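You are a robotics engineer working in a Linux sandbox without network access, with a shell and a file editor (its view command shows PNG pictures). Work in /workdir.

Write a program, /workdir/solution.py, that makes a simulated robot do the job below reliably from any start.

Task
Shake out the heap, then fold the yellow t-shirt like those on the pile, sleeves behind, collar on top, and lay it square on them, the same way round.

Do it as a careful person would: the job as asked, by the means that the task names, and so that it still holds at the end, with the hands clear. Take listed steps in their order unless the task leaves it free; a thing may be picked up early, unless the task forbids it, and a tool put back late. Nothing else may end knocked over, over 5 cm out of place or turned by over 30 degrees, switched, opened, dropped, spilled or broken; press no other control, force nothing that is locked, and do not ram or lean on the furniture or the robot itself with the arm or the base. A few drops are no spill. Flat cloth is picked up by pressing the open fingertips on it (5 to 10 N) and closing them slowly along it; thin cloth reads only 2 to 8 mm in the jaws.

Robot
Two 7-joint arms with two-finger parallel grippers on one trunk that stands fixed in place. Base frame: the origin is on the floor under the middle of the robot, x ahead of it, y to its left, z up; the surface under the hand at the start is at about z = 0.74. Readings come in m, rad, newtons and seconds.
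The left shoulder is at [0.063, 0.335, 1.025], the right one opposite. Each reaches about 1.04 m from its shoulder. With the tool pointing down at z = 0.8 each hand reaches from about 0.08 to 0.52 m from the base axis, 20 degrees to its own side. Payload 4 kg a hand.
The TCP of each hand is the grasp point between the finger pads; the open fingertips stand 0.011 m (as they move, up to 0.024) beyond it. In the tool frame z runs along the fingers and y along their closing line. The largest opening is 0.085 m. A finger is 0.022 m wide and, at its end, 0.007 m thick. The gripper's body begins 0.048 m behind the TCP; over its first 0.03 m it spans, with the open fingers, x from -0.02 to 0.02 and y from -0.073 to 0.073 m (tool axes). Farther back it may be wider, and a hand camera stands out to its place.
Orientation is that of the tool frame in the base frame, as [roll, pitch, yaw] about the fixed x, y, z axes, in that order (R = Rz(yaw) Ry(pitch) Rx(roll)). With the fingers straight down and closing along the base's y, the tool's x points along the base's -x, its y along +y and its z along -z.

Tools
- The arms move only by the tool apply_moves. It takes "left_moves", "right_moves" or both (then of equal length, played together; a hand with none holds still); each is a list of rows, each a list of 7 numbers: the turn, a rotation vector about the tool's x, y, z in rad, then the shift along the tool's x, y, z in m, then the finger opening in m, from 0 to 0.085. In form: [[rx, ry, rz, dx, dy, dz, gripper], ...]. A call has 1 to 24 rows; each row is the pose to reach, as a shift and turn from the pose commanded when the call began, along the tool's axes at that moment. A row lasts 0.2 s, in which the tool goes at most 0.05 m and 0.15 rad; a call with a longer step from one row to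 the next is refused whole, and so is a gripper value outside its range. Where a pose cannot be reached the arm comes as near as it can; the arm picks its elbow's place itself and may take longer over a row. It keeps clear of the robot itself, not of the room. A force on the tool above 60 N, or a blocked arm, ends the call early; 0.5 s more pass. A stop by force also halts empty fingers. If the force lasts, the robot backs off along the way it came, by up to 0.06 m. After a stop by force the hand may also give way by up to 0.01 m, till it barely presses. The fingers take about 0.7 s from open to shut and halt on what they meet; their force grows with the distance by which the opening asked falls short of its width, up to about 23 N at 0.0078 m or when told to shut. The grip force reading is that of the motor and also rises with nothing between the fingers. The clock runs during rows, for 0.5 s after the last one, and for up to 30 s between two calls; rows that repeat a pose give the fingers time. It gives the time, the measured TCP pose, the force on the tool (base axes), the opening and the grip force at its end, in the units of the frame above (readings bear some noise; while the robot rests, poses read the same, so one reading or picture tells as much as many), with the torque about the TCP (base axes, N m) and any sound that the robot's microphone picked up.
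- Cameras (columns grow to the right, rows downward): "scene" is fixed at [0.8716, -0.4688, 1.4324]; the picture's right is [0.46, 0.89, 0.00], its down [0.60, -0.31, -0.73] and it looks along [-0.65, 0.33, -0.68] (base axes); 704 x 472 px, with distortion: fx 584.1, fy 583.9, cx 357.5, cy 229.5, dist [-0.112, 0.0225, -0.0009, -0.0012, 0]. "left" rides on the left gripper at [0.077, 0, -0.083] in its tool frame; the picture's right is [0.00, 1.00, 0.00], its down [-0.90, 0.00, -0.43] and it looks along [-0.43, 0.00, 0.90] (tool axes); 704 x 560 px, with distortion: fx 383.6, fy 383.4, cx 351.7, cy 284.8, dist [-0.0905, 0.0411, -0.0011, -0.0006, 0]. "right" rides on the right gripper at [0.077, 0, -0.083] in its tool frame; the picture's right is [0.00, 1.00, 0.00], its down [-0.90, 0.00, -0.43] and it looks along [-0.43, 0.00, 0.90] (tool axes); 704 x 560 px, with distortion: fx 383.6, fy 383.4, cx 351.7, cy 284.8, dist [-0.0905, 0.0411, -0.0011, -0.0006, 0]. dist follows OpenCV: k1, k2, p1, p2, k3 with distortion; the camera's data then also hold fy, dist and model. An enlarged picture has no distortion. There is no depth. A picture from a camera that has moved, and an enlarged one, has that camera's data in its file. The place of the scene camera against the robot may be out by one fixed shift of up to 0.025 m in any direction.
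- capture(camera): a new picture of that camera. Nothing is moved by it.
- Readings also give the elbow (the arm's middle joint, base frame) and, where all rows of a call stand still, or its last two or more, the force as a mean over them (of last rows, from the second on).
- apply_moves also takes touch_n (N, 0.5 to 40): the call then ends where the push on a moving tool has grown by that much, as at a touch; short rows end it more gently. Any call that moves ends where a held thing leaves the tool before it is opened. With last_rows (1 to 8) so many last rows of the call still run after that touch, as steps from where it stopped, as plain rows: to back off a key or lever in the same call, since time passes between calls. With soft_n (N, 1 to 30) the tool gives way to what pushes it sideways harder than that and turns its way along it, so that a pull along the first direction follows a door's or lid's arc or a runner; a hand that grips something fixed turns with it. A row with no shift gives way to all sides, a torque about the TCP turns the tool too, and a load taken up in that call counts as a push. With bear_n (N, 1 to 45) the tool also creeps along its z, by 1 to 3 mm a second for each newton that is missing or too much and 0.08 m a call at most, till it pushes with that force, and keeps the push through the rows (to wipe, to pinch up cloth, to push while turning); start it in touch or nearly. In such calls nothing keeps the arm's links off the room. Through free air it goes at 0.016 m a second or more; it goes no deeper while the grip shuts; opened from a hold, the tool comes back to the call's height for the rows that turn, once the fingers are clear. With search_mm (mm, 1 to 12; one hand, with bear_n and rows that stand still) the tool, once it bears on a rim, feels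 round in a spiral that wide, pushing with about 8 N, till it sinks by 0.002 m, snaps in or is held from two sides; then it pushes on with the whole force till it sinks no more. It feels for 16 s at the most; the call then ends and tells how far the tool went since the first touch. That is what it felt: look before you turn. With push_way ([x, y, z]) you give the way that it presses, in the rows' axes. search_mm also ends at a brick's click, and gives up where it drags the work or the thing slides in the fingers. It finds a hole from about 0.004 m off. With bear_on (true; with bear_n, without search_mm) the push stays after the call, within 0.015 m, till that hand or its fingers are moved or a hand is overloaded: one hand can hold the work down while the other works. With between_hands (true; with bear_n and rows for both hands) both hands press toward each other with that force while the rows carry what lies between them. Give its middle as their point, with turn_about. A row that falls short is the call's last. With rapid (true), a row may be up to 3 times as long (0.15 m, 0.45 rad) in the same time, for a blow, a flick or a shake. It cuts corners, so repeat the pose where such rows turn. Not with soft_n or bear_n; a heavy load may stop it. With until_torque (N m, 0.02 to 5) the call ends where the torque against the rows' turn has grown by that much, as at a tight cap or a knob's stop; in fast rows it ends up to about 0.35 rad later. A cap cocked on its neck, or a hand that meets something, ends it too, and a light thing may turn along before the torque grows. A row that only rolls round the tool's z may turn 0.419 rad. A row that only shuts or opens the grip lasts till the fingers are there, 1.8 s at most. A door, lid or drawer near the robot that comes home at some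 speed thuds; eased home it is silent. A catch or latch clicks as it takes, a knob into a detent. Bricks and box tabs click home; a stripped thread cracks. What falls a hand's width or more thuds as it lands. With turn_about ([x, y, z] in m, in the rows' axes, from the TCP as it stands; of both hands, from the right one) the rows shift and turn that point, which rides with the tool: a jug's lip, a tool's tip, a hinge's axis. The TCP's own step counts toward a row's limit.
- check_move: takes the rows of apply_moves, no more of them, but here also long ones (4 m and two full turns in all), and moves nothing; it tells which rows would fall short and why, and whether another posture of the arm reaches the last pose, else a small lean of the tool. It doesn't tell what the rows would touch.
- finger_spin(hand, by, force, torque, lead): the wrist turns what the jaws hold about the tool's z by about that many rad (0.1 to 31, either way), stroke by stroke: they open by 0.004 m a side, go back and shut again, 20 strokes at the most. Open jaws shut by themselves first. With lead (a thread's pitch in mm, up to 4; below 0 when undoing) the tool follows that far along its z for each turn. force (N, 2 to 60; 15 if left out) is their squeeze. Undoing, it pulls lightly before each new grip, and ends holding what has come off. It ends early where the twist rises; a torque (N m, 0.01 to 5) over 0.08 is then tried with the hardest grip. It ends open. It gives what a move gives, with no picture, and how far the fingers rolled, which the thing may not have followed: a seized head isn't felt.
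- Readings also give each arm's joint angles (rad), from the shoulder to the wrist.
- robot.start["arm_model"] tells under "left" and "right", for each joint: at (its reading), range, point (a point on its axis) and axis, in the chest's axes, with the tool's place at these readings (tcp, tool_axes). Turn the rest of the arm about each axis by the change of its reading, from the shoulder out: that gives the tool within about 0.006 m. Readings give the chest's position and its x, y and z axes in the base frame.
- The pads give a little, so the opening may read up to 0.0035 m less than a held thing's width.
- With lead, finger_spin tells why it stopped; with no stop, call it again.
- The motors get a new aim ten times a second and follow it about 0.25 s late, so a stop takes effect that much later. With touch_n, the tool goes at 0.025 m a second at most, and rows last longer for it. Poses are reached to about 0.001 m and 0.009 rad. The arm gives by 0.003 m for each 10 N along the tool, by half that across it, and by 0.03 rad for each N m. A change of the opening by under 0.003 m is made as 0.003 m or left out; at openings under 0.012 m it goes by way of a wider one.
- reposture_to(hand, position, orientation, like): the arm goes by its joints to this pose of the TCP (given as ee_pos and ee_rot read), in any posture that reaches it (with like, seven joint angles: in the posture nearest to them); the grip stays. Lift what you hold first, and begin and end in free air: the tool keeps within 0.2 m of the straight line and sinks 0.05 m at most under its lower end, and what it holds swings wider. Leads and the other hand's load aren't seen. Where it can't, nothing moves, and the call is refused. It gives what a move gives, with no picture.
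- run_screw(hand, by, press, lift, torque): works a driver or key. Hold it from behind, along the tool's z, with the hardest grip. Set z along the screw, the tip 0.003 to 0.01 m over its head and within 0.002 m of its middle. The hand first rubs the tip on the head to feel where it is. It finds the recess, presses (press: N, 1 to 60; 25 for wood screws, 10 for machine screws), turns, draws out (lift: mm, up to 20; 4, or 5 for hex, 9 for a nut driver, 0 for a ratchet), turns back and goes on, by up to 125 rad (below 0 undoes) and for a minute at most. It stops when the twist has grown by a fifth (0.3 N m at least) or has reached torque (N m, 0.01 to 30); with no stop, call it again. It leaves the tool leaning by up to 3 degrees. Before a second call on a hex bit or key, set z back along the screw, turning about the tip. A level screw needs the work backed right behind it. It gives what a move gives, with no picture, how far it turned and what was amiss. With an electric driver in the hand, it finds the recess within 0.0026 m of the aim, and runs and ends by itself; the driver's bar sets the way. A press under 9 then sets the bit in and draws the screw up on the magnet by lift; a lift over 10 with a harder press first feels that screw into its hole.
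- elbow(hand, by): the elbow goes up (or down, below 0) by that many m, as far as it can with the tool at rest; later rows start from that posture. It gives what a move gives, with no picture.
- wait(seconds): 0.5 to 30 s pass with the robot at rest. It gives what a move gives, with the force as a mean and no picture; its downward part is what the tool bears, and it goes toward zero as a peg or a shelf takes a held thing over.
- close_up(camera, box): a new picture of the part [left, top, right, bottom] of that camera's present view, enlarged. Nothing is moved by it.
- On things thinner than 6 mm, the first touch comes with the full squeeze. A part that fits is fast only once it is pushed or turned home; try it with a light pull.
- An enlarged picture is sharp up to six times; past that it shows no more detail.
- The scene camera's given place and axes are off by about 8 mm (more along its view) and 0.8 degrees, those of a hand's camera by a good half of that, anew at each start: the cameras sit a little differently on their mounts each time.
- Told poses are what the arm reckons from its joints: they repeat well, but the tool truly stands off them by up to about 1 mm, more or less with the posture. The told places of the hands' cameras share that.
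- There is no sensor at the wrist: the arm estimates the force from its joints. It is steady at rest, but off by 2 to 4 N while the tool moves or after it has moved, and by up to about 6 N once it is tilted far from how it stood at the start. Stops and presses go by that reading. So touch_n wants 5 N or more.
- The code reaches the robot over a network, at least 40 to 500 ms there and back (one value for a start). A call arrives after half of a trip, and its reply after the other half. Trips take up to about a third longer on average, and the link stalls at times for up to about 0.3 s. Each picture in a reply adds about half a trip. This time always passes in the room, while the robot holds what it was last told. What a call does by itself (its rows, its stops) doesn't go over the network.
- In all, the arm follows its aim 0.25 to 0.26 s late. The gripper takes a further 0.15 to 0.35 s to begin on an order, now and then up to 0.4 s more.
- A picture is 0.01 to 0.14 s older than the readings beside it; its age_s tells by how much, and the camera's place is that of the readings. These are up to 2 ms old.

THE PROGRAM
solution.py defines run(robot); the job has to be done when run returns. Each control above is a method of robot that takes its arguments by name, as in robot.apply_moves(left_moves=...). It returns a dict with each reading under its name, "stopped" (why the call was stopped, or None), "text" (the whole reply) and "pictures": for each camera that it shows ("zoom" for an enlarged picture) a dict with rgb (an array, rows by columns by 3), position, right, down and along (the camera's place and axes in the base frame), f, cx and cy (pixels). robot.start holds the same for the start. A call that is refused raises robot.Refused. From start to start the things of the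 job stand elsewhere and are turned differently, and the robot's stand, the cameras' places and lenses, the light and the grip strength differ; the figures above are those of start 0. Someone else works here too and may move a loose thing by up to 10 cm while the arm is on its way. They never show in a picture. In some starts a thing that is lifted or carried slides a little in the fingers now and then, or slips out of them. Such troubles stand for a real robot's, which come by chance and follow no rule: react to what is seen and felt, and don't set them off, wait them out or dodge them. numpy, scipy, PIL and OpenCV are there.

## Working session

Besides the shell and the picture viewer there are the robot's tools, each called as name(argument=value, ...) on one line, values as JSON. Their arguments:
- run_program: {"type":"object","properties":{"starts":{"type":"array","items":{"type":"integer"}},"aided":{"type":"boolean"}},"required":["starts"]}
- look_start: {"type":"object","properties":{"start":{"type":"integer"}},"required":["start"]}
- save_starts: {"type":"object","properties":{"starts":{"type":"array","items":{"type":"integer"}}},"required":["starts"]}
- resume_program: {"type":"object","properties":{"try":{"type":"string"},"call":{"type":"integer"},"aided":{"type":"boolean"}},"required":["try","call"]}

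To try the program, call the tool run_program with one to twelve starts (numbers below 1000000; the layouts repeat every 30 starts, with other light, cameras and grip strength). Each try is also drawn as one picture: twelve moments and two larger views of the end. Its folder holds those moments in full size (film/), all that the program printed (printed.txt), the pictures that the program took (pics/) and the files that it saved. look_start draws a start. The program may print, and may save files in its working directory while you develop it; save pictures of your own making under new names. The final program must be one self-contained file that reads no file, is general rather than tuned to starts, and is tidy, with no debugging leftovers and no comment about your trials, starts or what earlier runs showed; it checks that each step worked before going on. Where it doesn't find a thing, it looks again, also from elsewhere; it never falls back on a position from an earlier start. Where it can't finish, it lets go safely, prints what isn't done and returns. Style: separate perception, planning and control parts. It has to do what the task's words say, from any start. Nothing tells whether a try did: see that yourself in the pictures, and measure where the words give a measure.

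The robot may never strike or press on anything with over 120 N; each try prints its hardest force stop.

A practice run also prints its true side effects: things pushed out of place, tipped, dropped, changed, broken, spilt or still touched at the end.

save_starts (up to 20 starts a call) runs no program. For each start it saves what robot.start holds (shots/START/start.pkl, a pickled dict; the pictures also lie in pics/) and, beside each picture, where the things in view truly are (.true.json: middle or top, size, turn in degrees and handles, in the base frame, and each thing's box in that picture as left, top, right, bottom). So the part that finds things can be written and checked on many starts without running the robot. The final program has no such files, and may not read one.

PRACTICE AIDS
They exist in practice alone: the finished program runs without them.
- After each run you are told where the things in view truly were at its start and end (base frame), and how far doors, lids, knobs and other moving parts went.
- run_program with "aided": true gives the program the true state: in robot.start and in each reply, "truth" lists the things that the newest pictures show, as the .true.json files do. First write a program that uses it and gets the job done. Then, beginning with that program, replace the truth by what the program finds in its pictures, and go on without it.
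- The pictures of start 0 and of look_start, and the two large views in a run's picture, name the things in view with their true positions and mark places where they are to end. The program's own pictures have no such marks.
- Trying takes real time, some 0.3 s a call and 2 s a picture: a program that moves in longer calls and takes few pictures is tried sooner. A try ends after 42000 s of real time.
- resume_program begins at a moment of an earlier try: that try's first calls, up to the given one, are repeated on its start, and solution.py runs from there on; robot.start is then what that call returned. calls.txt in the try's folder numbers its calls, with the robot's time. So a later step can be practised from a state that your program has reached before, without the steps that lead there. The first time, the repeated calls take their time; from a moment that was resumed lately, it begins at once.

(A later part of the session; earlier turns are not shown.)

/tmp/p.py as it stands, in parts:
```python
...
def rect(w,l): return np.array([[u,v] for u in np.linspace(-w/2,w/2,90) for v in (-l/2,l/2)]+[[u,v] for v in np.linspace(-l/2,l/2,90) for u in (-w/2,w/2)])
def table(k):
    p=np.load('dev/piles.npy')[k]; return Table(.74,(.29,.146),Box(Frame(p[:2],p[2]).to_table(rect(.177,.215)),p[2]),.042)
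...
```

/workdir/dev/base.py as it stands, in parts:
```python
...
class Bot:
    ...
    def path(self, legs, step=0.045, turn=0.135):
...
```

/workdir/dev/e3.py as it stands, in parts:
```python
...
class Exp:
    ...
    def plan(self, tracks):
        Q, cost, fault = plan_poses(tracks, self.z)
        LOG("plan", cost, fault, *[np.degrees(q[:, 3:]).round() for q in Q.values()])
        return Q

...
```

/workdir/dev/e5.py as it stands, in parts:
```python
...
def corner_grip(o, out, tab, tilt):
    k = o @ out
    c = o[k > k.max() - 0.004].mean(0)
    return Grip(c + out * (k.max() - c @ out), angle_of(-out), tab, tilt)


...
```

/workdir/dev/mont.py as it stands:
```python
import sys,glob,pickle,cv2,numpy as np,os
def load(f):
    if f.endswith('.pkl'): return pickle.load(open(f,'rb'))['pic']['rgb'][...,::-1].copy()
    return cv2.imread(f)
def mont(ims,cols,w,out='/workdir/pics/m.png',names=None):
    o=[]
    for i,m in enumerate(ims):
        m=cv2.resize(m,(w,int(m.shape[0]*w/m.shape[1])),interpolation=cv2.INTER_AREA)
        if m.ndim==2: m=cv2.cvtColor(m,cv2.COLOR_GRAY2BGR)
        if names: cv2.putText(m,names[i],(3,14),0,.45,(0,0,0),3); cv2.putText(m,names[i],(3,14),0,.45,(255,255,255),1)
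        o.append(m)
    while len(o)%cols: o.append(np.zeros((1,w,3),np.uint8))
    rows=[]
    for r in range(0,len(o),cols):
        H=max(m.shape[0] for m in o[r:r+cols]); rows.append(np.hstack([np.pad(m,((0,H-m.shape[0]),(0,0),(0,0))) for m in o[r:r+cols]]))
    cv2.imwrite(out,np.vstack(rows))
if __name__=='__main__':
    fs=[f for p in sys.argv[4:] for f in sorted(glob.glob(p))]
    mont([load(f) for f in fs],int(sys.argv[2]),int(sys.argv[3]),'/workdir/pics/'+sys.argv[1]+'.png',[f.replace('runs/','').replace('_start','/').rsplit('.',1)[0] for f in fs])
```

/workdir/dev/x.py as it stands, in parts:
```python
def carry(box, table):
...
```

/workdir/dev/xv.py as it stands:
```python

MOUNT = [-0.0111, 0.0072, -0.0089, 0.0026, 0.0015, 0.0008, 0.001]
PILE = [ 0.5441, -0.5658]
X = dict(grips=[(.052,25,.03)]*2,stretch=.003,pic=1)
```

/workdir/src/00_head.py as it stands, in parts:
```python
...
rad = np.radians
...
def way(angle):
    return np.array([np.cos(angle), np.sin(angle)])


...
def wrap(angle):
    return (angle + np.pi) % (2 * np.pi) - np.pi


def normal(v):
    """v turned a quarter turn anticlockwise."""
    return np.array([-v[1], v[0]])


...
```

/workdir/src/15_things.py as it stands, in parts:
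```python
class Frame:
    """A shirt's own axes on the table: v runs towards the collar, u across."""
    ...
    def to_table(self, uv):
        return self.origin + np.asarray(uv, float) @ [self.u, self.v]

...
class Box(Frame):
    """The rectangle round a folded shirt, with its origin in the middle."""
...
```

```bash
cd /workdir && cat dev/x.py dev/xm.sh dev/spy.py dev/mk.sh dev/fin2.py; python3 dev/fin2.py 3 400 020 021 022
```

```text
def carry(box, table):
    pile, top = table.pile, table.pile_height
    turn = wrap(pile.angle - box.angle)
    u, v = box.to_own(box.outline).T
    grips = []
    for side, g in zip((1, -1), X["grips"]):
        if g is None:
            grips.append(corner_grip(box.outline, unit(side * box.u - box.v), 0.035, rad(20)))
        elif len(g) == 1:
            grips.append(corner_grip(box.outline, unit(side * box.u - box.v), g[0], rad(20)))
        else:
            at, skew, tab = g
            grips.append(Grip(box.to_table([side * at, v[np.abs(u - side * at) < 0.004].min()]), box.angle + side * rad(skew), tab, rad(20)))
    held = box.to_own([grip.held for grip in grips])
    hang = box.length / 2 - held[:, 1].mean()
    midway = Frame((box.to_table([0, 0.6 * hang]) + pile.to_table([0, hang])) / 2, box.angle + turn / 2)
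    leads = np.linspace(TUNE["lead"] * hang, 0.5 * hang, 40)
    farthest = [dist(np.c_[pile.to_table(held + [0, lead]), [table.z + top + hang] * 2], SHOULDER["left"]).min() for lead in leads]
    lead = leads[np.argmax(np.less(farthest, FULL_REACH))]
    shift = min(0.0, lead - 0.87 * hang + 0.005)
    LOG("carry", held, hang, lead, shift, farthest[0])
    held = held + [[X.get("stretch", 0), 0], [-X.get("stretch", 0), 0]]
    course = [(box, 0.15 * hang, 0.5 * hang, 0, 0.7), (box, 0.6 * hang, hang + 0.03, 0, np.pi / 2),
              (midway, 0, top + hang + 0.05, turn / 2, np.pi / 2), (pile, lead, top + hang + 0.045, turn, np.pi / 2),
              (pile, min(lead, 0.87 * hang), top + hang - 0.012, turn, np.pi / 2),
              (pile, 0.45 * hang + shift, top + 0.6 * hang, turn, 1.0),
              (pile, 0.12 * hang + shift, top + 0.28 * hang, turn, 0.5), (pile, shift, top + 0.013, turn, 0)]
    tracks = [Track(grip, box.angle, [[*frame.to_table(own + [0, ahead]), *rest] for frame, ahead, *rest in course]) for grip, own in zip(grips, held)]
    for t, side, a in zip(tracks, (1, -1), X.get("lean", (0, 0))):
        for k, (c, w) in enumerate(zip(course, (.5, 1, 1, 1, 1, 1, .5, 0))):
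            t.leans[k + 1] -= side * rad(a) * w * c[0].u
    return Move(tracks, 4, (0.044, 0.044))


def run(robot):
    LOG("VAR", X)
    job = Job(robot)
    job.eyes.mount = np.array(MOUNT)
    LOG("mount", job.eyes.mount)
    pile = job.eyes.find(find_pile, 0.7775, np.array(PILE))
    job.table = Table(0.74, (0.29, 0.149), pile, 0.0375)
    LOG("table", 0.74, np.array([0.29, 0.149]), 0.7775)
    old = job.hands.shake

    def shake(*a):
        cam = Camera(robot.capture(camera="scene")["pictures"]["scene"])
        c = cam.project(np.r_[pile.to_table([0, 0.09]), 0.93])
        c = np.clip(c, [150, 130], [554, 342])
        robot.close_up(camera="scene", box=[int(x) for x in (c[0] - 150, c[1] - 130, c[0] + 150, c[1] + 130)])
        return old(*a)
    if X.get("pic"):
        job.hands.shake = shake
    job.stack(Frame((0.58, 0.1), FOLDING_ANGLE))
# xm.sh RUN_start "dict args"
cd /workdir; { echo; echo "MOUNT = $(grep ^mount runs/$1/log.txt | cut -c7-)"; echo "PILE = $(grep ^pile runs/$1/log.txt | tail -1 | grep -o '\[[^]]*\]' | head -1)"; echo "X = dict($2)"; } > dev/xv.py; sh dev/mk.sh dev/xv.py dev/x.py


import pickle as _pk, time as _tm, sys as _sys


def LOG(*a):
    with open("log.txt", "a") as f:
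        print(*[np.round(x, 4).tolist() if isinstance(x, (np.ndarray, float, np.floating)) else x for x in a], file=f)


def _swivel(h, r):
    out = unit(r[h + "_ee_pos"] - HAND_LENGTH * Rotation.from_euler("xyz", r[h + "_ee_rot"]).as_matrix()[:, 2] - SHOULDER[h])
    up = unit([0, 0, 1] - out * out[2])
    e = r[h + "_elbow"] - SHOULDER[h]
    return np.degrees(np.arctan2(e @ np.cross(up, out), e @ up)) * SIDE[h]


class Spy:
    def __init__(self, robot):
        self._r, self.start, self.Refused = robot, robot.start, robot.Refused
        self.tr, self.n, self.t0, self.last = None, 0, _tm.time(), robot.start

    def shirt(self):
        for t in self.last.get("truth") or []:
            if "yellow" in t["name"]:
                return t

    def __getattr__(self, name):
        fn = getattr(self._r, name)

        def call(**kw):
            r = fn(**kw)
            self.n += 1
            fr = _sys._getframe(1)
            who = fr.f_back.f_code.co_name
            if name in ("capture", "close_up"):
                g = fr
                while g.f_back and g.f_back.f_code.co_name not in ("attempt", "run"):
                    g = g.f_back
                who = "calib" if fr.f_code.co_name == "calibrate" else g.f_code.co_name
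            head = f"#{self.n} {name} {who} t={r.get('t')} real={_tm.time() - self.t0:.0f}"
            if name in ("capture", "close_up"):
                pic = r["pictures"]["zoom" if name == "close_up" else kw["camera"]]
                meta = {k: v for k, v in pic.items() if k != "rgb"}
                _pk.dump({"pic": meta, "png": cv2.imencode(".png", pic["rgb"])[1], "truth": r.get("truth")}, open(f"s{self.n:03d}_{kw['camera']}_{who}.pkl", "wb"))
                if r.get("truth"):
                    self.last = dict(self.last, truth=r["truth"])
                tr = [v for k, v in (self.shirt() or {}).items() if k in ("own_corners", "neck", "lies_open", "top_z")]
                LOG(head, tr if tr != self.tr else "")
                self.tr = tr
            elif "left_ee_pos" in r:
                self.last = r
                hs = [h for h in HANDS if h + "_moves" in kw or kw.get("hand") == h]
                part = fr.f_locals.get("part")
                txt = [f"{h[0]}{np.round(r[h + '_ee_pos'], 3).tolist()} F{r[h + '_ft_force'][2]} w{r[h + '_gripper_width']} sw{_swivel(h, r):.0f}" + (f" SHORT {dist(part[-1][h][:3], r[h + '_ee_pos']):.3f} {r[h + '_joint angles']}" if part and dist(part[-1][h][:3], r[h + '_ee_pos']) > 0.007 else "") for h in hs]
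                extra = [l for l in r["text"].split("\n") if l and not l.startswith(("stopped", "left_", "right_", "chest", "t:", "left joints", "right joints"))]
                LOG(head, f"rows={len(part) if part else ''}", *txt, (r["stopped"] or "")[:110], *extra)
            return r
        return call


_run = run


def run(robot):
    _run(Spy(robot))
cd /workdir; cat src/*.py "$@" dev/spy.py > solution.py; python3 -m py_compile solution.py
import sys; sys.path.insert(0,'/workdir/dev')
from fin import *
# final views with side profiles (mm, left/right edge at v=-.08,0,.04,.08)
ims=[];names=[]
for run in sys.argv[3:]:
  for r in runs(run):
    log=open(r+'/log.txt').read().split('\n'); top=float(re.findall(r'\] (0\.\d+)',[l for l in log if l.startswith('table')][-1])[0])
    for i,l in enumerate(log):
        if l.startswith('pile') and 'True' in l: n=[float(x) for x in re.findall(r'-?\d+\.\d*',l.replace('float64',''))]; F=Frame(n[:2],rad(n[2]))
        if ' close_up ' in l: f=glob.glob(r+'/s%03d_*'%int(l.split()[0][1:]))[0]
        if l.startswith('FINAL'):
            M=mount(r); ims.append(o(f,top+.012,M)); names.append(nm(f)); d=loadp(f); v=TopView(Camera(d['pic'],M),top+.012); u,w=F.to_own(v.largest(v.yellow())).T
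            print(nm(r),f'ang{n[2]:4.0f}',*[f'{u[abs(w-a)<.003].min()*1e3:.0f}/{u[abs(w-a)<.003].max()*1e3:.0f}' for a in (-.08,-.03,.03,.075)],f'| u {u.min()*1e3:.0f} {u.max()*1e3:.0f} v {w.min()*1e3:.0f} {w.max()*1e3:.0f}',d['shirt'] and d['shirt']['top_z'],log[0][4:] if log[0][:3]=='VAR' else '')
mont(ims,int(sys.argv[1]),int(sys.argv[2]),names=names)
020/19 ang -11 -71/80 -76/88 -83/97 -86/100 | u -88 100 v -114 116 0.821 {'grips': [(0.045, 20, 0.03), None], 'pic': 1}
021/19 ang -11 -74/79 -77/88 -86/97 -90/98 | u -90 98 v -112 118 0.821 {'grips': [None, None], 'lean': (35, 0), 'pic': 1}
022/19 ang -11 -78/79 -90/101 -103/119 -104/104 | u -105 120 v -106 115 0.824 {'grips': [(0.052, 25, 0.03), (0.052, 25, 0.03)], 'stretch': 0.003, 'pic': 1}
```

View /workdir/pics/m.png

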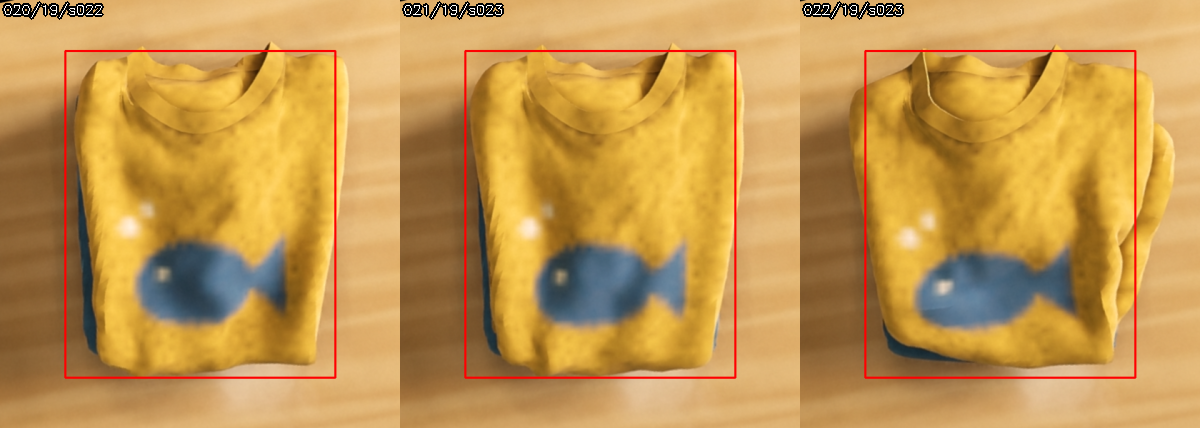

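```bash
cd /workdir && cat dev/lib.py dev/fin.py | head -80; python3 - <<'E'
import pickle,glob,cv2,numpy as np
ims=[]
for r in ('020','021','022'):
    fs=sorted(glob.glob(f'runs/{r}_start19/s*_scene_*.pkl'))
    d=pickle.load(open(fs[-1],'rb'))
    im=cv2.imdecode(d['png'],1)[...,::-1]
    ims.append(cv2.resize(im,(520,450)))
cv2.imwrite('pics/m.png',np.hstack(ims))
E
sh dev/xm.sh 019_start19 "grips=[None,None],lean=(35,25),pic=1"
```

```text
import sys,glob,pickle,os,re
sys.path.insert(0,'/workdir/dev')
from mont import mont
for _f in sorted(glob.glob('/workdir/src/*.py')): exec(compile(open(_f).read(),_f,'exec'))
def loadp(f):
    d=pickle.load(open(f,'rb'))
    if 'png' in d: d['pic']['rgb']=cv2.imdecode(d['png'],1)
    d['shirt']=next((t for t in d.get('truth') or [] if 'yellow' in t['name']),None)
    return d
def runs(n): return sorted(glob.glob(f'/workdir/runs/{n}_*'),key=lambda s:int(re.findall(r'\d+',s)[-1]))
def nm(f): return f.replace('/workdir/runs/','').replace('_start','/').split('_')[0]
def ortho(cam,z=.744,x0=.27,x1=.92,y0=-.45,y1=.2,res=.001):
    X,Y=np.meshgrid(np.arange(x0,x1,res),np.arange(y0,y1,res),indexing='ij')
    uv=cam.project(np.dstack([X,Y,np.full_like(X,z)])).astype(np.float32)
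    return cv2.remap(cam.rgb,uv,None,cv2.INTER_LINEAR)[...,::-1].copy(),(lambda p:np.int32(np.round((np.asarray(p)[...,1::-1]-[y0,x0])/res)))
def marked(f,**k):
    d=loadp(f); o,px=ortho(Camera(d['pic']),**k)
    if d['shirt']:
        for p,c in zip(d['shirt']['own_corners']+[d['shirt']['neck']],[(0,0,255),(0,0,255),(255,0,0),(255,0,0),(0,160,0)]): cv2.circle(o,px(p),6,c,-1)
    return o
import sys; sys.path.insert(0,'/workdir/dev')
from lib import *
import ast
def mount(r): return np.array(ast.literal_eval([l for l in open(r+'/log.txt') if l.startswith('mount')][-1][6:]))
def o(f,z,M):
    d=loadp(f); cam=Camera(d['pic'],M); v=TopView(cam,z); ol=v.largest(v.yellow())
    p=next((t for t in d.get('truth') or [] if 'blue' in t['name']),None)
    if z>.77:
        l=[l for l in open(os.path.dirname(f)+'/log.txt') if l.startswith('pile') and 'True' in l][-1]; n=[float(x) for x in re.findall(r'-?\d+\.\d*',l.replace('float64',''))]; F=Frame(n[:2],rad(n[2]))
    else: F=Box(ol,edge_angle(ol,rad(90)))
    G=F.to_table(np.dstack(np.meshgrid(np.arange(-.14,.14,.0005),np.arange(.15,-.15,-.0005))))
    im=cv2.remap(cam.rgb,cam.project(np.dstack([G,np.full(G.shape[:2],z)])).astype(np.float32),None,cv2.INTER_LINEAR)[...,::-1].copy()
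    cv2.rectangle(im,(280-189,300-229),(280+189,300+229),(0,0,255),2)
    return im
def strip(f,M):
    d=loadp(f); cam=Camera(d['pic'],M); v=TopView(cam,.748); ol=v.largest(v.yellow()); F=Box(ol,edge_angle(ol,rad(-90)))
    G=F.to_table(np.dstack(np.meshgrid(np.arange(-.224,.224,.0008),np.arange(.24,-.24,-.0008))))
    return cv2.remap(cam.rgb,cam.project(np.dstack([G,np.full(G.shape[:2],.748)])).astype(np.float32),None,cv2.INTER_LINEAR)[...,::-1].copy()
if __name__=='__main__':
    ims=[];names=[]
    for r in runs(sys.argv[1]):
        log=open(r+'/log.txt').read().split('\n'); top=float(re.findall(r'\] (0\.\d+)',[l for l in log if l.startswith('table')][-1])[0])
        last=lambda i:glob.glob(r+'/s%03d_*'%int([l for l in log[:i] if ' close_up ' in l][-1].split()[0][1:]))[0]
        for i,l in enumerate(log):
            if l.startswith('frame'): s=last(i)
            if l.startswith('bundle'): b=last(i); bl=l
            if l.startswith('FINAL'):
                M=mount(r); ims+=[strip(s,M),o(b,.752,M),o(last(i),top+.012,M)]; names+=[nm(s),nm(b),nm(last(i))]; print(nm(r),log[0][4:].split(', \'drag')[0],bl[bl.index(']')+1:],l)
    mont(ims,int(sys.argv[2]),int(sys.argv[3]),names=names)
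```

View /workdir/pics/m.png

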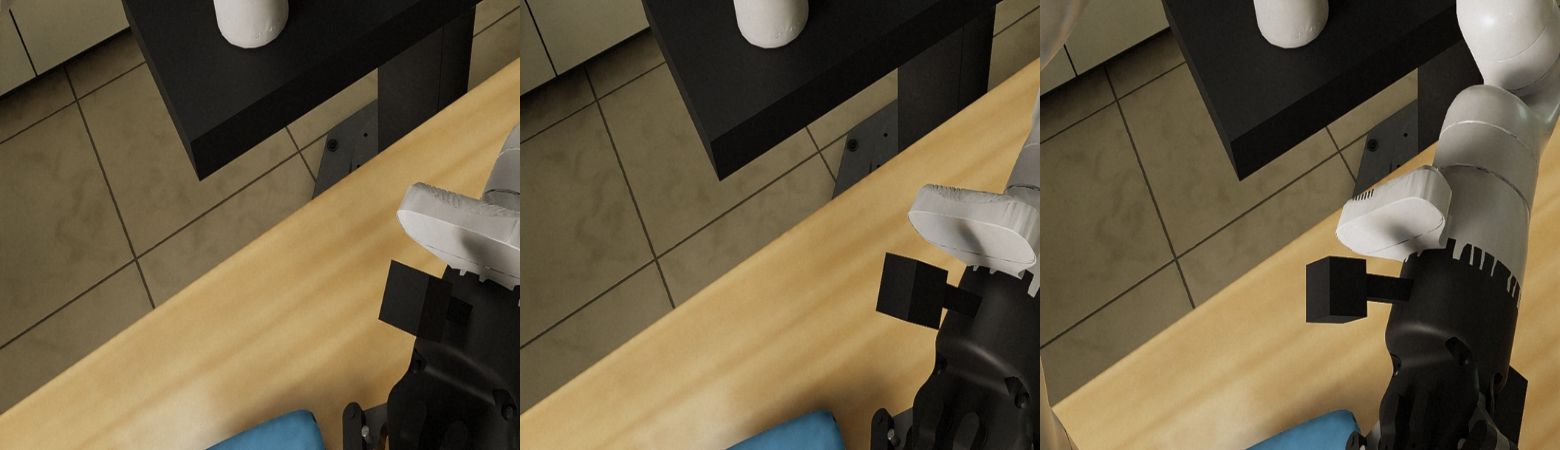

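resume_program(try="019_start19", call=132, aided=true)

```text
start 19: the program ran to its end; ended at 448 s after 23 calls; force stops 0; side effects: none; picture: runs/023_start19/film.png
truly, at the start (base frame, m): yellow t-shirt middle [0.481, -0.259, 0.768], its own corners (two of the hem, then the upper outer ends) [[0.477, -0.194, 0.742], [0.404, -0.25, 0.742], [0.389, -0.287, 0.741], [0.543, -0.19, 0.741]], the middle of its top edge [0.493, -0.36, 0.742], 20% lying open; folded blue t-shirt middle [0.545, -0.567, 0.771], turned -102.0 degrees; folded red t-shirt middle [0.551, -0.578, 0.75], turned -104.0 degrees
truly, at the end (base frame, m): yellow t-shirt middle [0.541, -0.569, 0.8], its own corners (two of the hem, then the upper outer ends) [[0.614, -0.58, 0.8], [0.604, -0.611, 0.786], [0.58, -0.538, 0.791], [0.571, -0.587, 0.809]], the middle of its top edge [0.633, -0.59, 0.783], 24% lying open; folded blue t-shirt middle [0.545, -0.567, 0.771], turned -102.0 degrees; folded red t-shirt middle [0.551, -0.578, 0.75], turned -104.0 degrees
```

```bash
cd /workdir && sh dev/xm.sh 019_start19 "grips=[None,None],lean=(55,10),stretch=0.002"
```

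```text
(no output)
```

resume_program(try="019_start19", call=132, aided=true)

```text
start 19: the program ran to its end; ended at 449 s after 21 calls; force stops 0; side effects: none; picture: runs/024_start19/film.png
truly, at the start (base frame, m): yellow t-shirt middle [0.481, -0.259, 0.768], its own corners (two of the hem, then the upper outer ends) [[0.477, -0.194, 0.742], [0.404, -0.25, 0.742], [0.389, -0.287, 0.741], [0.543, -0.19, 0.741]], the middle of its top edge [0.493, -0.36, 0.742], 20% lying open; folded blue t-shirt middle [0.545, -0.567, 0.771], turned -102.0 degrees; folded red t-shirt middle [0.551, -0.578, 0.75], turned -104.0 degrees
truly, at the end (base frame, m): yellow t-shirt middle [0.541, -0.57, 0.8], its own corners (two of the hem, then the upper outer ends) [[0.623, -0.581, 0.79], [0.6, -0.608, 0.783], [0.578, -0.539, 0.796], [0.578, -0.583, 0.814]], the middle of its top edge [0.637, -0.593, 0.783], 24% lying open; folded blue t-shirt middle [0.545, -0.567, 0.771], turned -102.0 degrees
```

```bash
cd /workdir && python3 dev/fin2.py 3 400 021 023 024
```

```text
021/19 ang -11 -74/79 -77/88 -86/97 -90/98 | u -90 98 v -112 118 0.821 {'grips': [None, None], 'lean': (35, 0), 'pic': 1}
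023/19 ang -11 -72/76 -76/82 -82/94 -84/90 | u -84 94 v -112 112 0.827 {'grips': [None, None], 'lean': (35, 25), 'pic': 1}
024/19 ang -11 -72/81 -79/85 -84/93 -84/89 | u -86 93 v -110 114 0.828 {'grips': [None, None], 'lean': (55, 10), 'stretch': 0.002}
```

View /workdir/pics/m.png

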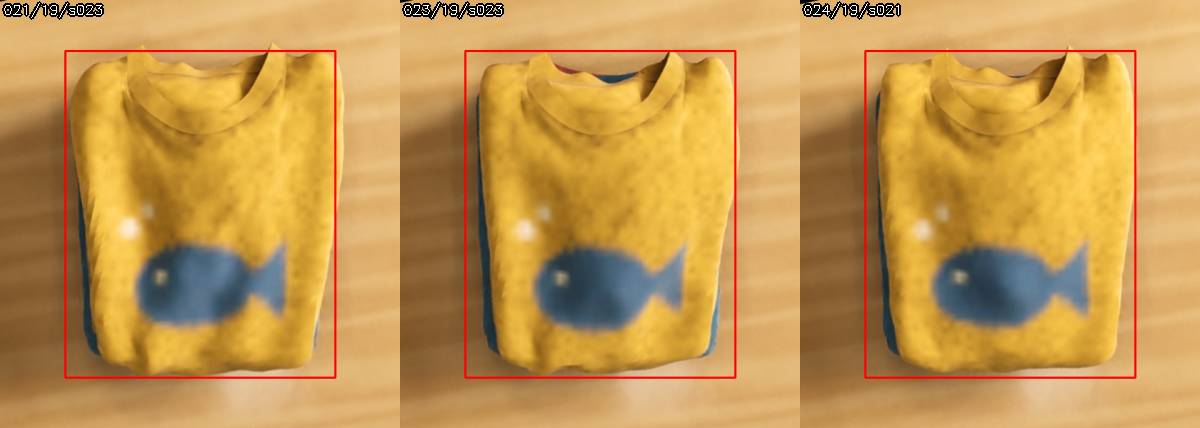

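```bash
cd /workdir && cat dev/p.py dev/var.py dev/ed.py; for r in 021 023 024; do grep -v close_up runs/${r}_start19/log.txt | cut -c1-230; done
```

```text
import sys,time; sys.path.insert(0,'/workdir/dev')
import lib
from lib import *
np.set_printoptions(linewidth=200,suppress=True,precision=3)
lib.LOG=lambda *a:print(*[np.round(x,3).tolist() if isinstance(x,(np.ndarray,float)) else x for x in a],end=' ')
def rect(w,l): return np.array([[u,v] for u in np.linspace(-w/2,w/2,90) for v in (-l/2,l/2)]+[[u,v] for v in np.linspace(-l/2,l/2,90) for u in (-w/2,w/2)])
def table(k):
    p=np.load('dev/piles.npy')[k]; return Table(.74,(.29,.146),Box(Frame(p[:2],p[2]).to_table(rect(.177,.215)),p[2]),.042)
def cl(run,k,n): return find_cloth(TopView(Camera(loadp(glob.glob(f'runs/{run}_start{k}/s{n:03d}*')[0])['pic']),.744),table(k).pile)
def go(name,moves,T):
    print(name,end=' '); t=time.time()
    for m in moves:
        P=m.plan(T)
        if P: print(round(time.time()-t,1),*[(h[0],np.degrees(q[[0,m.top,-1],3:]).round().astype(int).tolist()) for h,q in P.poses.items()]); return P
    print('NONE')
if __name__=='__main__':
    for k,n in((3,12),(2,20),(9,20)): c=cl('005',k,n); go('trail',trails(c,table(k),1),table(k))
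    for k,n in((2,28),(9,29),(16,29),(1,36)): c=cl('005',k,n); go('tips',tip_spreads(c,table(k)),table(k))
    for k,n in((2,37),(4,45),(5,45),(7,37),(9,39),(10,37),(16,39)):
        c=cl('005',k,n); P=go('should',shoulder_spreads(c,table(k)),table(k)); neck=loadp(glob.glob(f'runs/005_start{k}/s{n:03d}*')[0])['shirt']['neck'][:2]; print('    ',[dist(t.grip.held,neck).round(3) for t in P.tracks.values()])
    for k,n in((1,45),(7,46),(9,49)):
        c=cl('005',k,n); h=find_hem(c)
        for f in (0,1): go('hem',hem_lays(h,f,table(k),0),table(k))
    T=table(10); c=cl('008',10,18); h=find_hem(c)
    for f in (0,1): go('rehem',hem_lays(h,f,T,0),T)
    S=Pattern.folded_side(side_crease(T.pile,1))
    for run,ns in (('008',(18,24,30)),('014',(5,14,23))):
        for n,pat,mv in zip(ns,(Pattern(),Pattern(S),Pattern(S,S)),(lambda *a:side_fold(*a,1),lambda *a:side_fold(*a,-1),cross_fold)):
            c=cl(run,10,n); F,m=pat.fit(c.outline,FOLDING_ANGLE); print(F.origin,np.degrees(F.angle).round(1),m.round(2),end=' '); go('fold',[mv(c,F,T.pile)],T)
    B=Box(Frame([.565,0],rad(88)).to_table(rect(.18,.22)),rad(88))
    for k in (10,1,3,7,8,9,17,19): go(f'carry{k}',[carry(B,table(k))],table(k))
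# var.py "starts:dict" ... -> dev/v.py
import sys,pickle
o={}
for a in sys.argv[1:]:
    ks,d=a.split(':',1)
    for k in ks.split(','):
        s=pickle.load(open(f'/workdir/shots/{k}/start.pkl','rb')); o[round(float(s['pictures']['scene']['position'][0]),4)]=eval(f'dict({d})')
open('/workdir/dev/v.py','w').write(f'''

_run0 = run


def run(robot):
    v = {o}.get(round(float(robot.start["pictures"]["scene"]["position"][0]), 4), {{}})
    TUNE.update(v)
    LOG("VAR", v)
    _run0(robot)
''')
print(len(o))
import re
def sub(f,a,b):
    s=open('/workdir/src/'+f).read(); assert s.count(a)==1,(f,a,s.count(a)); open('/workdir/src/'+f,'w').write(s.replace(a,b))
def between(f,a,b,new):
    s=open('/workdir/src/'+f).read(); i=s.index(a); j=s.index(b,i) if b else len(s); open('/workdir/src/'+f,'w').write(s[:i]+new+s[j:])
VAR {'grips': [None, None], 'lean': (35, 0), 'pic': 1}
mount [-0.0111, 0.0072, -0.0089, 0.0026, 0.0015, 0.0008, 0.001]
#1 reposture_to travel t=393.3 real=2 rows= r[0.523, -0.565, 1.08] F0.3 w0.0852 sw1 
#2 apply_moves stand t=394.2 real=3 rows=1 r[0.525, -0.566, 1.081] F-0.2 w0.0852 sw1 
table 0.74 [0.29, 0.149] 0.7775
#4 apply_moves stand t=395.7 real=5 rows=1 r[0.525, -0.565, 1.081] F-0.2 w0.0852 sw1 
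pile (array([ 0.5444, -0.5658]), np.float64(-11.1), array([0.1767, 0.2146])) True
#6 reposture_to travel t=400.4 real=9 rows= r[0.556, -0.007, 1.08] F0.3 w0.0852 sw3 
#7 apply_moves stand t=401.3 real=9 rows=1 r[0.557, -0.007, 1.08] F-1.8 w0.0852 sw3 
bundle [0.5697, 0.0136] 87.4304 [0.1718, 0.2248] 0.9159 True
carry [[0.0538, -0.0768], [-0.0533, -0.0834]] 0.1925 0.1829 0.0 1.0478
plans [256.0113, 0.8429] [0.7532, 0.0543]
#9 reposture_to travel t=408.4 real=17 rows= r[0.618, -0.097, 0.859] F-0.6 w0.0852 sw2 
#10 reposture_to travel t=411.6 real=19 rows= l[0.473, -0.071, 0.86] F-3.0 w0.0283 sw1 
#11 apply_moves pinch t=412.9 real=20 rows=3 l[0.481, -0.078, 0.821] F-0.7 w0.0463 sw1 r[0.628, -0.093, 0.821] F-1.3 w0.0463 sw2 
#12 apply_moves pinch t=415.9 real=30 rows=11 l[0.49, -0.086, 0.772] F-0.1 w0.0463 sw0 r[0.64, -0.088, 0.771] F-1.2 w0.0463 sw2 
#13 apply_moves pinch t=417.8 real=57 rows=6 l[0.496, -0.081, 0.768] F6.2 w0.0053 sw0 r[0.634, -0.081, 0.768] F6.5 w0.0065 sw3 
#14 apply_moves follow t=423.3 real=131 rows=24 l[0.631, -0.481, 1.019] F-2.7 w0.0043 sw-4 r[0.631, -0.614, 1.036] F-2.4 w0.0048 sw-16 
#15 apply_moves follow t=424.5 real=145 rows=1 l[0.642, -0.511, 1.02] F-0.8 w0.0043 sw-1 r[0.631, -0.648, 1.036] F-2.7 w0.0048 sw-16 
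#16 capture stack t=None real=149 [1.041, [[0.631, -0.573, 0.829], [0.638, -0.629, 0.839], [0.637, -0.559, 0.9], [0.646, -0.605, 0.903]], 0.09, [0.665, -0.598, 0.832]]
#18 apply_moves follow t=428.4 real=199 rows=12 l[0.467, -0.483, 0.811] F0.5 w0.0043 sw-41 r[0.448, -0.608, 0.813] F0.2 w0.0048 sw-1 
#19 apply_moves release t=430.7 real=220 rows=7 l[0.434, -0.45, 0.895] F-1.2 w0.0283 sw-38 r[0.404, -0.615, 0.9] F-1.7 w0.0276 sw-3 
#20 reposture_to travel t=439.2 real=226 rows= l[0.48, 0.3, 0.98] F-1.0 w0.0283 sw2 
#21 reposture_to travel t=442.3 real=228 rows= r[0.524, -0.566, 1.08] F-1.0 w0.0281 sw1 
#22 apply_moves stand t=443.7 real=229 rows=1 r[0.524, -0.566, 1.08] F-2.5 w0.0852 sw1 
FINAL [[0.0096, 0.0103], [0.002, 0.0051]] [0.1883, 0.23] 0.0
VAR {'grips': [None, None], 'lean': (35, 25), 'pic': 1}
mount [-0.0111, 0.0072, -0.0089, 0.0026, 0.0015, 0.0008, 0.001]
#1 reposture_to travel t=393.3 real=2 rows= r[0.524, -0.566, 1.08] F-1.4 w0.0852 sw1 
#2 apply_moves stand t=394.2 real=3 rows=1 r[0.524, -0.566, 1.08] F-0.9 w0.0852 sw1 
table 0.74 [0.29, 0.149] 0.7775
#4 apply_moves stand t=395.6 real=4 rows=1 r[0.525, -0.565, 1.08] F-1.3 w0.0852 sw1 
pile (array([ 0.5441, -0.5656]), np.float64(-11.1), array([0.1769, 0.2147])) True
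#6 reposture_to travel t=400.4 real=8 rows= r[0.556, -0.007, 1.08] F0.4 w0.0852 sw3 
#7 apply_moves stand t=401.3 real=8 rows=1 r[0.556, -0.007, 1.08] F0.2 w0.0852 sw3 
bundle [0.5695, 0.0136] 87.5044 [0.172, 0.2248] 0.9148 True
carry [[0.0539, -0.0769], [-0.0532, -0.0833]] 0.1925 0.1829 0.0 1.0476
plans [262.795, 0.8381] [0.5267, 0.0466]
#9 reposture_to travel t=409.0 real=16 rows= r[0.618, -0.097, 0.86] F1.4 w0.0852 sw2 
#10 reposture_to travel t=412.2 real=17 rows= l[0.474, -0.072, 0.86] F-0.8 w0.0283 sw1 
#11 apply_moves pinch t=413.5 real=19 rows=3 l[0.481, -0.078, 0.821] F-3.8 w0.0463 sw1 r[0.627, -0.094, 0.82] F-1.2 w0.0463 sw2 
#12 apply_moves pinch t=416.6 real=30 rows=11 l[0.49, -0.086, 0.772] F-0.7 w0.0463 sw0 r[0.639, -0.088, 0.771] F1.7 w0.0463 sw2 
#13 apply_moves pinch t=419.0 real=61 rows=6 l[0.498, -0.08, 0.768] F3.2 w0.0053 sw-0 r[0.633, -0.081, 0.768] F5.7 w0.006 sw3 
#14 apply_moves follow t=424.6 real=131 rows=24 l[0.612, -0.444, 1.021] F-0.7 w0.0043 sw-59 r[0.628, -0.575, 1.034] F-2.6 w0.0048 sw-14 
#15 apply_moves follow t=426.0 real=146 rows=2 l[0.64, -0.511, 1.017] F-1.5 w0.0043 sw-62 r[0.628, -0.652, 1.032] F-3.0 w0.0048 sw-13 
#16 capture stack t=None real=150 [1.042, [[0.632, -0.578, 0.83], [0.633, -0.612, 0.838], [0.643, -0.551, 0.903], [0.648, -0.604, 0.908]], 0.09, [0.669, -0.593, 0.831]]
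#18 apply_moves follow t=430.2 real=204 rows=13 l[0.464, -0.484, 0.81] F1.1 w0.0043 sw-87 r[0.448, -0.61, 0.81] F0.7 w0.0048 sw10 
#19 apply_moves release t=432.4 real=221 rows=7 l[0.428, -0.452, 0.895] F-2.3 w0.0283 sw-85 r[0.405, -0.621, 0.897] F-1.2 w0.0276 sw6 
#20 reposture_to travel t=442.0 real=227 rows= l[0.48, 0.3, 0.981] F-0.4 w0.0283 sw2 
#21 reposture_to travel t=445.4 real=229 rows= r[0.524, -0.566, 1.079] F-1.5 w0.0276 sw2 
#22 apply_moves stand t=447.1 real=230 rows=1 r[0.524, -0.565, 1.08] F-2.6 w0.0847 sw2 
FINAL [[0.0059, 0.0047], [-0.0044, 0.0048]] [0.1784, 0.2241] 0.0
VAR {'grips': [None, None], 'lean': (55, 10), 'stretch': 0.002}
mount [-0.0111, 0.0072, -0.0089, 0.0026, 0.0015, 0.0008, 0.001]
#1 reposture_to travel t=393.3 real=3 rows= r[0.523, -0.565, 1.08] F0.3 w0.0852 sw1 
#2 apply_moves stand t=394.2 real=3 rows=1 r[0.525, -0.566, 1.081] F-0.2 w0.0852 sw1 
table 0.74 [0.29, 0.149] 0.7775
#4 apply_moves stand t=395.6 real=5 rows=1 r[0.525, -0.565, 1.081] F-0.2 w0.0852 sw1 
pile (array([ 0.5444, -0.5658]), np.float64(-11.1), array([0.1767, 0.2146])) True
#6 reposture_to travel t=400.4 real=9 rows= r[0.556, -0.007, 1.08] F0.4 w0.0852 sw3 
#7 apply_moves stand t=401.3 real=10 rows=1 r[0.556, -0.007, 1.08] F-0.9 w0.0852 sw3 
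bundle [0.5693, 0.0136] 87.5713 [0.1722, 0.2247] 0.9146 True
carry [[0.054, -0.0771], [-0.0532, -0.0832]] 0.1925 0.1828 0.0 1.0481
plans [264.9383, 0.8545] [0.7012, 0.047]
#9 reposture_to travel t=408.9 real=18 rows= r[0.618, -0.097, 0.86] F0.5 w0.0852 sw2 
#10 reposture_to travel t=412.1 real=20 rows= l[0.473, -0.071, 0.861] F-0.9 w0.0283 sw0 
#11 apply_moves pinch t=413.4 real=21 rows=3 l[0.481, -0.078, 0.82] F-2.9 w0.0463 sw0 r[0.627, -0.094, 0.821] F-1.2 w0.0473 sw3 
#12 apply_moves pinch t=416.3 real=32 rows=11 l[0.49, -0.086, 0.772] F0.7 w0.0463 sw-0 r[0.638, -0.088, 0.772] F2.3 w0.0473 sw3 
#13 apply_moves pinch t=418.8 real=64 rows=6 l[0.498, -0.08, 0.768] F4.2 w0.0055 sw-1 r[0.633, -0.082, 0.768] F6.2 w0.006 sw3 
#14 apply_moves follow t=425.2 real=143 rows=24 l[0.616, -0.442, 1.02] F-0.4 w0.0043 sw-33 r[0.628, -0.58, 1.031] F-2.9 w0.0048 sw-9 
#15 apply_moves follow t=426.5 real=157 rows=2 l[0.643, -0.509, 1.016] F-1.7 w0.0043 sw-36 r[0.628, -0.656, 1.029] F-2.3 w0.0048 sw-8 
#16 apply_moves follow t=430.3 real=216 rows=14 l[0.467, -0.482, 0.81] F1.5 w0.0041 sw-63 r[0.447, -0.612, 0.812] F0.9 w0.0048 sw11 
#17 apply_moves release t=433.1 real=240 rows=7 l[0.433, -0.45, 0.894] F-3.1 w0.0281 sw-60 r[0.403, -0.622, 0.899] F-2.2 w0.0276 sw7 
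#18 reposture_to travel t=443.9 real=246 rows= l[0.481, 0.299, 0.98] F-0.9 w0.0281 sw2 
#19 reposture_to travel t=446.8 real=248 rows= r[0.525, -0.565, 1.08] F-1.7 w0.0276 sw2 
#20 apply_moves stand t=448.2 real=249 rows=1 r[0.524, -0.566, 1.08] F-1.8 w0.0847 sw2 
FINAL [[0.0047, 0.0064], [-0.0026, 0.0028]] [0.1788, 0.2239] 0.0
```

```bash
cd /workdir && cat > dev/q.py <<'E'
import sys; sys.path.insert(0,'/workdir/dev')
from p import *
import lib
lib.LOG=lambda *a:None
src=open('dev/x.py').read().split('def run')[0]
exec(src,lib.__dict__)
B=Box(Frame([.569,0.013],rad(88)).to_table(rect(.165,.22)),rad(88))
for k in (19,10,1,7):
  for lean in ((0,0),(35,0),(35,25),(55,10),(45,45)):
    lib.X=dict(grips=[None,None],lean=lean)
    T=table(k); P=lib.carry(B,T).plan(T)
    if not P: print(k,lean,None); continue
    turn=wrap(T.pile.angle-B.angle); ang=B.angle+turn*np.array([0,0,0,.5,1,1,1,1,1])
    print(k,np.degrees(T.pile.angle).round(),lean,round(P.cost,2),round(P.fault,2))
    for h,s in (('right',1),('left',-1)):
        q=P.poses[h]; V=way(ang).T; U=-normal(way(ang)).T
        print('   ',h[0],'in',np.degrees(-s*(q[:,3:5]*U).sum(1)).round().astype(int),'fw',np.degrees((q[:,3:5]*V).sum(1)).round().astype(int),'spin',np.degrees(q[:,5]-ang).round().astype(int))
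E
python3 dev/q.py
```

```text
19 -12.0 (0, 0) 0.64 0.05
    r in [13 11  5  8  9 11 13 15 19] fw [18 21 13 11  6  3 13 20 23] spin [-45 -64 -88 -88 -88 -88 -72 -58 -45]
    l in [19 26 35 38 66 64 53 41 32] fw [12 11  9 35 53 47 30 26 24] spin [-135 -115  -91  -84  -81  -89 -108 -122 -135]
19 -12.0 (35, 0) 0.76 0.06
    r in [13 18 13 27 36 42 49 36 21] fw [19 33 25 18 14 10 19 23 24] spin [-46 -66 -91 -90 -90 -90 -74 -59 -45]
    l in [19 29 34 40 66 64 54 43 33] fw [13 12 17 37 53 47 31 26 23] spin [-136 -116  -91  -87  -84  -91 -109 -122 -136]
19 -12.0 (35, 25) 0.62 0.06
    r in [13 21 14 29 38 44 51 37 22] fw [19 32 27 19 15 11 19 23 24] spin [-46 -67 -93 -92 -91 -90 -74 -59 -45]
    l in [19 40 53 56 66 65 62 45 29] fw [13 14 18 34 53 47 31 27 25] spin [-135 -115  -89  -86  -83  -87 -104 -120 -135]
19 -12.0 (55, 10) 0.79 0.05
    r in [13 24 18 37 49 58 69 47 22] fw [19 39 33 24 19 16 23 26 25] spin [-46 -68 -93 -93 -92 -91 -75 -60 -45]
    l in [18 33 42 52 66 64 58 44 31] fw [13 13 20 37 53 47 33 27 24] spin [-136 -117  -92  -91  -82  -90 -109 -123 -136]
19 -12.0 (45, 45) 0.76 0.06
    r in [12 17 12 24 32 39 47 31 16] fw [18 31 24 16 13  9 19 25 26] spin [-44 -61 -81 -82 -81 -83 -68 -56 -44]
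    l in [18 42 58 56 66 64 62 42 26] fw [13 19 19 34 53 47 30 29 30] spin [-136 -119  -96  -96  -86  -92 -110 -123 -136]
10 14.0 (0, 0) 0.12 0.0
    r in [12 11  3  8 12 15 18 20 22] fw [17 19 10  7  5  3 14 21 24] spin [-45 -65 -90 -90 -90 -90 -74 -59 -45]
    l in [19 24 32 39 51 47 42 38 36] fw [12 11  4  7 10  8 10 12 11] spin [-135 -115  -90  -90  -90  -90 -107 -121 -135]
10 14.0 (35, 0) 0.22 0.0
    r in [13 20 13 24 31 35 46 35 22] fw [19 31 25 19 17 14 23 27 27] spin [-46 -66 -91 -90 -90 -90 -74 -59 -45]
    l in [19 24 30 39 51 47 42 38 36] fw [13 10  4  7 10  8 10 12 12] spin [-135 -115  -90  -90  -90  -90 -106 -121 -135]
10 14.0 (35, 25) 0.18 0.0
    r in [13 20 13 25 31 36 48 37 23] fw [19 31 24 18 17 15 23 27 27] spin [-46 -66 -91 -90 -90 -90 -73 -59 -45]
    l in [19 32 46 49 53 51 51 44 36] fw [13 11  2  3  4  4 12 16 12] spin [-135 -115  -90  -90  -90  -90 -106 -121 -135]
10 14.0 (55, 10) 0.32 0.0
    r in [13 24 17 30 36 40 52 39 20] fw [19 37 32 25 23 20 30 34 31] spin [-46 -65 -90 -89 -89 -90 -75 -60 -45]
    l in [18 27 36 42 51 48 46 40 36] fw [13 10  4  6  9  7 11 14 12] spin [-135 -115  -90  -90  -90  -90 -106 -121 -135]
10 14.0 (45, 45) 0.25 0.0
    r in [13 25 15 29 34 38 51 38 22] fw [19 33 29 21 20 17 27 30 29] spin [-46 -66 -92 -92 -91 -91 -74 -60 -45]
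    l in [19 38 60 57 58 61 59 42 36] fw [13 11 -1 -1 -7 -9 -2  9 12] spin [-135 -115  -90  -91  -91  -91 -108 -122 -135]
1 2.0 (0, 0) 0.27 0.01
    r in [12 10  3  7 10 13 17 20 21] fw [17 19 10  8  7  5 14 20 22] spin [-45 -66 -91 -91 -91 -91 -74 -60 -45]
    l in [19 25 33 43 74 68 52 44 41] fw [12 11  7 20 26 23 22 23 24] spin [-136 -116  -92  -91  -97  -96 -109 -122 -135]
1 2.0 (35, 0) 0.38 0.0
    r in [13 20 14 25 31 36 47 36 22] fw [19 32 26 22 22 18 25 27 26] spin [-45 -65 -90 -89 -88 -89 -73 -59 -45]
    l in [19 28 35 44 74 68 53 45 41] fw [13 10 11 23 26 23 21 22 24] spin [-135 -116  -90  -89  -95  -95 -108 -121 -135]
1 2.0 (35, 25) 0.27 0.0
    r in [13 21 14 25 31 36 47 36 22] fw [19 32 26 22 21 18 25 27 26] spin [-46 -67 -92 -91 -90 -90 -74 -59 -45]
    l in [19 38 54 66 74 69 60 46 40] fw [13 14 13 26 26 22 16 21 25] spin [-135 -115  -90  -90  -92  -91 -108 -122 -135]
1 2.0 (55, 10) 0.45 0.0
    r in [13 25 18 32 39 44 57 42 21] fw [19 39 33 28 27 24 32 33 29] spin [-46 -66 -91 -90 -88 -88 -73 -59 -45]
    l in [18 31 40 45 74 68 53 45 40] fw [13 12 13 26 26 23 21 25 25] spin [-136 -117  -93  -92 -100  -99 -111 -123 -136]
1 2.0 (45, 45) 0.31 0.0
    r in [13 22 15 28 34 40 54 39 21] fw [19 34 29 24 24 21 28 29 27] spin [-45 -63 -87 -87 -86 -86 -71 -58 -45]
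    l in [18 44 64 66 75 72 64 45 40] fw [12 17 16 26 26 20 15 19 26] spin [-136 -115  -90  -90  -93  -92 -107 -121 -136]
7 28.0 (0, 0) 0.91 0.07
    r in [13 12  4  9  9 13 17 20 21] fw [17 20 12  9  9  5 14 20 22] spin [-45 -66 -91 -90 -90 -90 -73 -59 -45]
    l in [19 23 30 41 59 56 55 58 53] fw [12 10  3  4  4  5  7  5 -6] spin [-135 -115  -90  -91  -92  -91 -107 -121 -138]
7 28.0 (35, 0) 1.04 0.07
    r in [13 19 12 17 17 21 33 28 19] fw [18 30 23 20 20 17 27 30 28] spin [-45 -65 -89 -89 -88 -89 -73 -59 -45]
    l in [19 24 32 43 59 56 55 58 53] fw [13 10  4  5  5  5  7  5 -6] spin [-135 -116  -91  -92  -94  -93 -109 -123 -139]
7 28.0 (35, 25) 0.99 0.07
    r in [13 19 11 16 15 19 32 27 18] fw [18 29 22 17 17 14 25 28 27] spin [-45 -65 -89 -89 -89 -89 -74 -60 -45]
    l in [19 34 50 53 59 59 64 59 54] fw [13 12  4  4  5  6 11  9 -6] spin [-135 -115  -90  -90  -89  -89 -105 -121 -138]
7 28.0 (55, 10) 1.17 0.07
    r in [14 26 18 25 23 25 35 31 17] fw [19 38 33 30 30 24 36 38 33] spin [-46 -67 -93 -92 -92 -93 -79 -62 -46]
    l in [18 27 37 46 59 56 59 59 53] fw [13 10  3  4  5  6  9  7 -6] spin [-135 -116  -92  -92  -93  -92 -108 -122 -139]
7 28.0 (45, 45) 1.07 0.07
    r in [13 22 14 20 18 22 33 29 17] fw [19 33 27 22 23 18 30 33 30] spin [-45 -65 -90 -90 -89 -90 -75 -60 -45]
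    l in [18 40 62 62 62 62 76 66 54] fw [13 12  2  3  5  8 15 13 -6] spin [-135 -115  -90  -90  -90  -90 -107 -122 -139]
```

```bash
cd /workdir && python3 - <<'E'
s=open('dev/x.py').read()
i=s.index('    grips = []'); j=s.index('    held = box.to_own')
s=s[:i]+'''    grips = [corner_grip(box.outline, -way(box.angle + side * rad(a)), X.get("tab", 0.035), rad(20)) for side, a in zip((1, -1), X["skews"])]
'''+s[j:]
s=s.replace('''            t.leans[k + 1] -= side * rad(a) * w * c[0].u''','''            t.leans[k + 1] -= (side * rad(a) + t.leans[k + 1] @ c[0].u) * np.sin(c[4]) * c[0].u''')
open('dev/x.py','w').write(s)
E
sh dev/xm.sh 019_start19 "skews=(20,50),lean=(35,55),stretch=0.002"
```

```text
(no output)
```

resume_program(try="019_start19", call=132, aided=true)

```text
start 19: the program ran to its end; ended at 448 s after 21 calls; force stops 0; side effects: none; picture: runs/025_start19/film.png
truly, at the start (base frame, m): yellow t-shirt middle [0.481, -0.259, 0.768], its own corners (two of the hem, then the upper outer ends) [[0.477, -0.194, 0.742], [0.404, -0.25, 0.742], [0.389, -0.287, 0.741], [0.543, -0.19, 0.741]], the middle of its top edge [0.493, -0.36, 0.742], 20% lying open; folded blue t-shirt middle [0.545, -0.567, 0.771], turned -102.0 degrees; folded red t-shirt middle [0.551, -0.578, 0.75], turned -104.0 degrees
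truly, at the end (base frame, m): yellow t-shirt middle [0.543, -0.571, 0.797], its own corners (two of the hem, then the upper outer ends) [[0.62, -0.579, 0.787], [0.613, -0.604, 0.786], [0.562, -0.542, 0.79], [0.577, -0.583, 0.803]], the middle of its top edge [0.642, -0.591, 0.783], 25% lying open; folded blue t-shirt middle [0.545, -0.567, 0.771], turned -102.0 degrees
```

```bash
cd /workdir && sh dev/xm.sh 019_start19 "skews=(25,45),lean=(50,55),stretch=0.005"
```

```text
(no output)
```

resume_program(try="019_start19", call=132, aided=true)

```text
start 19: the program ran to its end; ended at 448 s after 21 calls; force stops 0; side effects: none; picture: runs/026_start19/film.png
truly, at the start (base frame, m): yellow t-shirt middle [0.481, -0.259, 0.768], its own corners (two of the hem, then the upper outer ends) [[0.477, -0.194, 0.742], [0.404, -0.25, 0.742], [0.389, -0.287, 0.741], [0.543, -0.19, 0.741]], the middle of its top edge [0.493, -0.36, 0.742], 20% lying open; folded blue t-shirt middle [0.545, -0.567, 0.771], turned -102.0 degrees; folded red t-shirt middle [0.551, -0.578, 0.75], turned -104.0 degrees
truly, at the end (base frame, m): yellow t-shirt middle [0.543, -0.571, 0.798], its own corners (two of the hem, then the upper outer ends) [[0.62, -0.583, 0.788], [0.606, -0.612, 0.787], [0.576, -0.543, 0.792], [0.575, -0.584, 0.8]], the middle of its top edge [0.639, -0.594, 0.783], 24% lying open; folded blue t-shirt middle [0.545, -0.567, 0.771], turned -102.0 degrees
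```

```bash
cd /workdir && python3 dev/fin2.py 3 400 024 025 026; grep -h -e ^carry -e follow runs/02[56]*/log.txt | cut -c1-200
```

```text
024/19 ang -11 -72/81 -79/85 -84/93 -84/89 | u -86 93 v -110 114 0.828 {'grips': [None, None], 'lean': (55, 10), 'stretch': 0.002}
025/19 ang -11 -72/85 -79/88 -88/90 -90/92 | u -91 93 v -109 116 0.822 {'skews': (20, 50), 'lean': (35, 55), 'stretch': 0.002}
026/19 ang -11 -76/84 -77/88 -82/95 -82/93 | u -83 95 v -109 116 0.822 {'skews': (25, 45), 'lean': (50, 55), 'stretch': 0.005}
carry [[0.0581, -0.0724], [-0.0519, -0.085]] 0.1912 0.1816 0.0 1.0467
#14 apply_moves follow t=423.3 real=127 rows=24 l[0.586, -0.374, 1.023] F-2.9 w0.0043 sw-52 r[0.634, -0.496, 1.038] F-3.3 w0.0072 sw-12 
#15 apply_moves follow t=425.1 real=146 rows=4 l[0.64, -0.509, 1.017] F-2.5 w0.0043 sw-64 r[0.634, -0.654, 1.035] F-1.2 w0.0072 sw-14 
#16 apply_moves follow t=428.7 real=193 rows=13 l[0.466, -0.483, 0.812] F1.2 w0.0043 sw-90 r[0.451, -0.613, 0.812] F3.9 w0.0072 sw7 
carry [[0.0583, -0.0728], [-0.0533, -0.0833]] 0.1904 0.1809 0.0 1.0466
#14 apply_moves follow t=424.0 real=137 rows=24 l[0.613, -0.438, 1.02] F-1.8 w0.0043 sw-59 r[0.632, -0.582, 1.032] F-1.1 w0.0067 sw-11 
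#15 apply_moves follow t=425.2 real=152 rows=2 l[0.639, -0.506, 1.017] F-1.9 w0.0043 sw-62 r[0.631, -0.659, 1.031] F-0.9 w0.0067 sw-11 
#16 apply_moves follow t=428.8 real=208 rows=13 l[0.467, -0.48, 0.811] F1.3 w0.0043 sw-88 r[0.449, -0.616, 0.811] F3.9 w0.0067 sw6 
```

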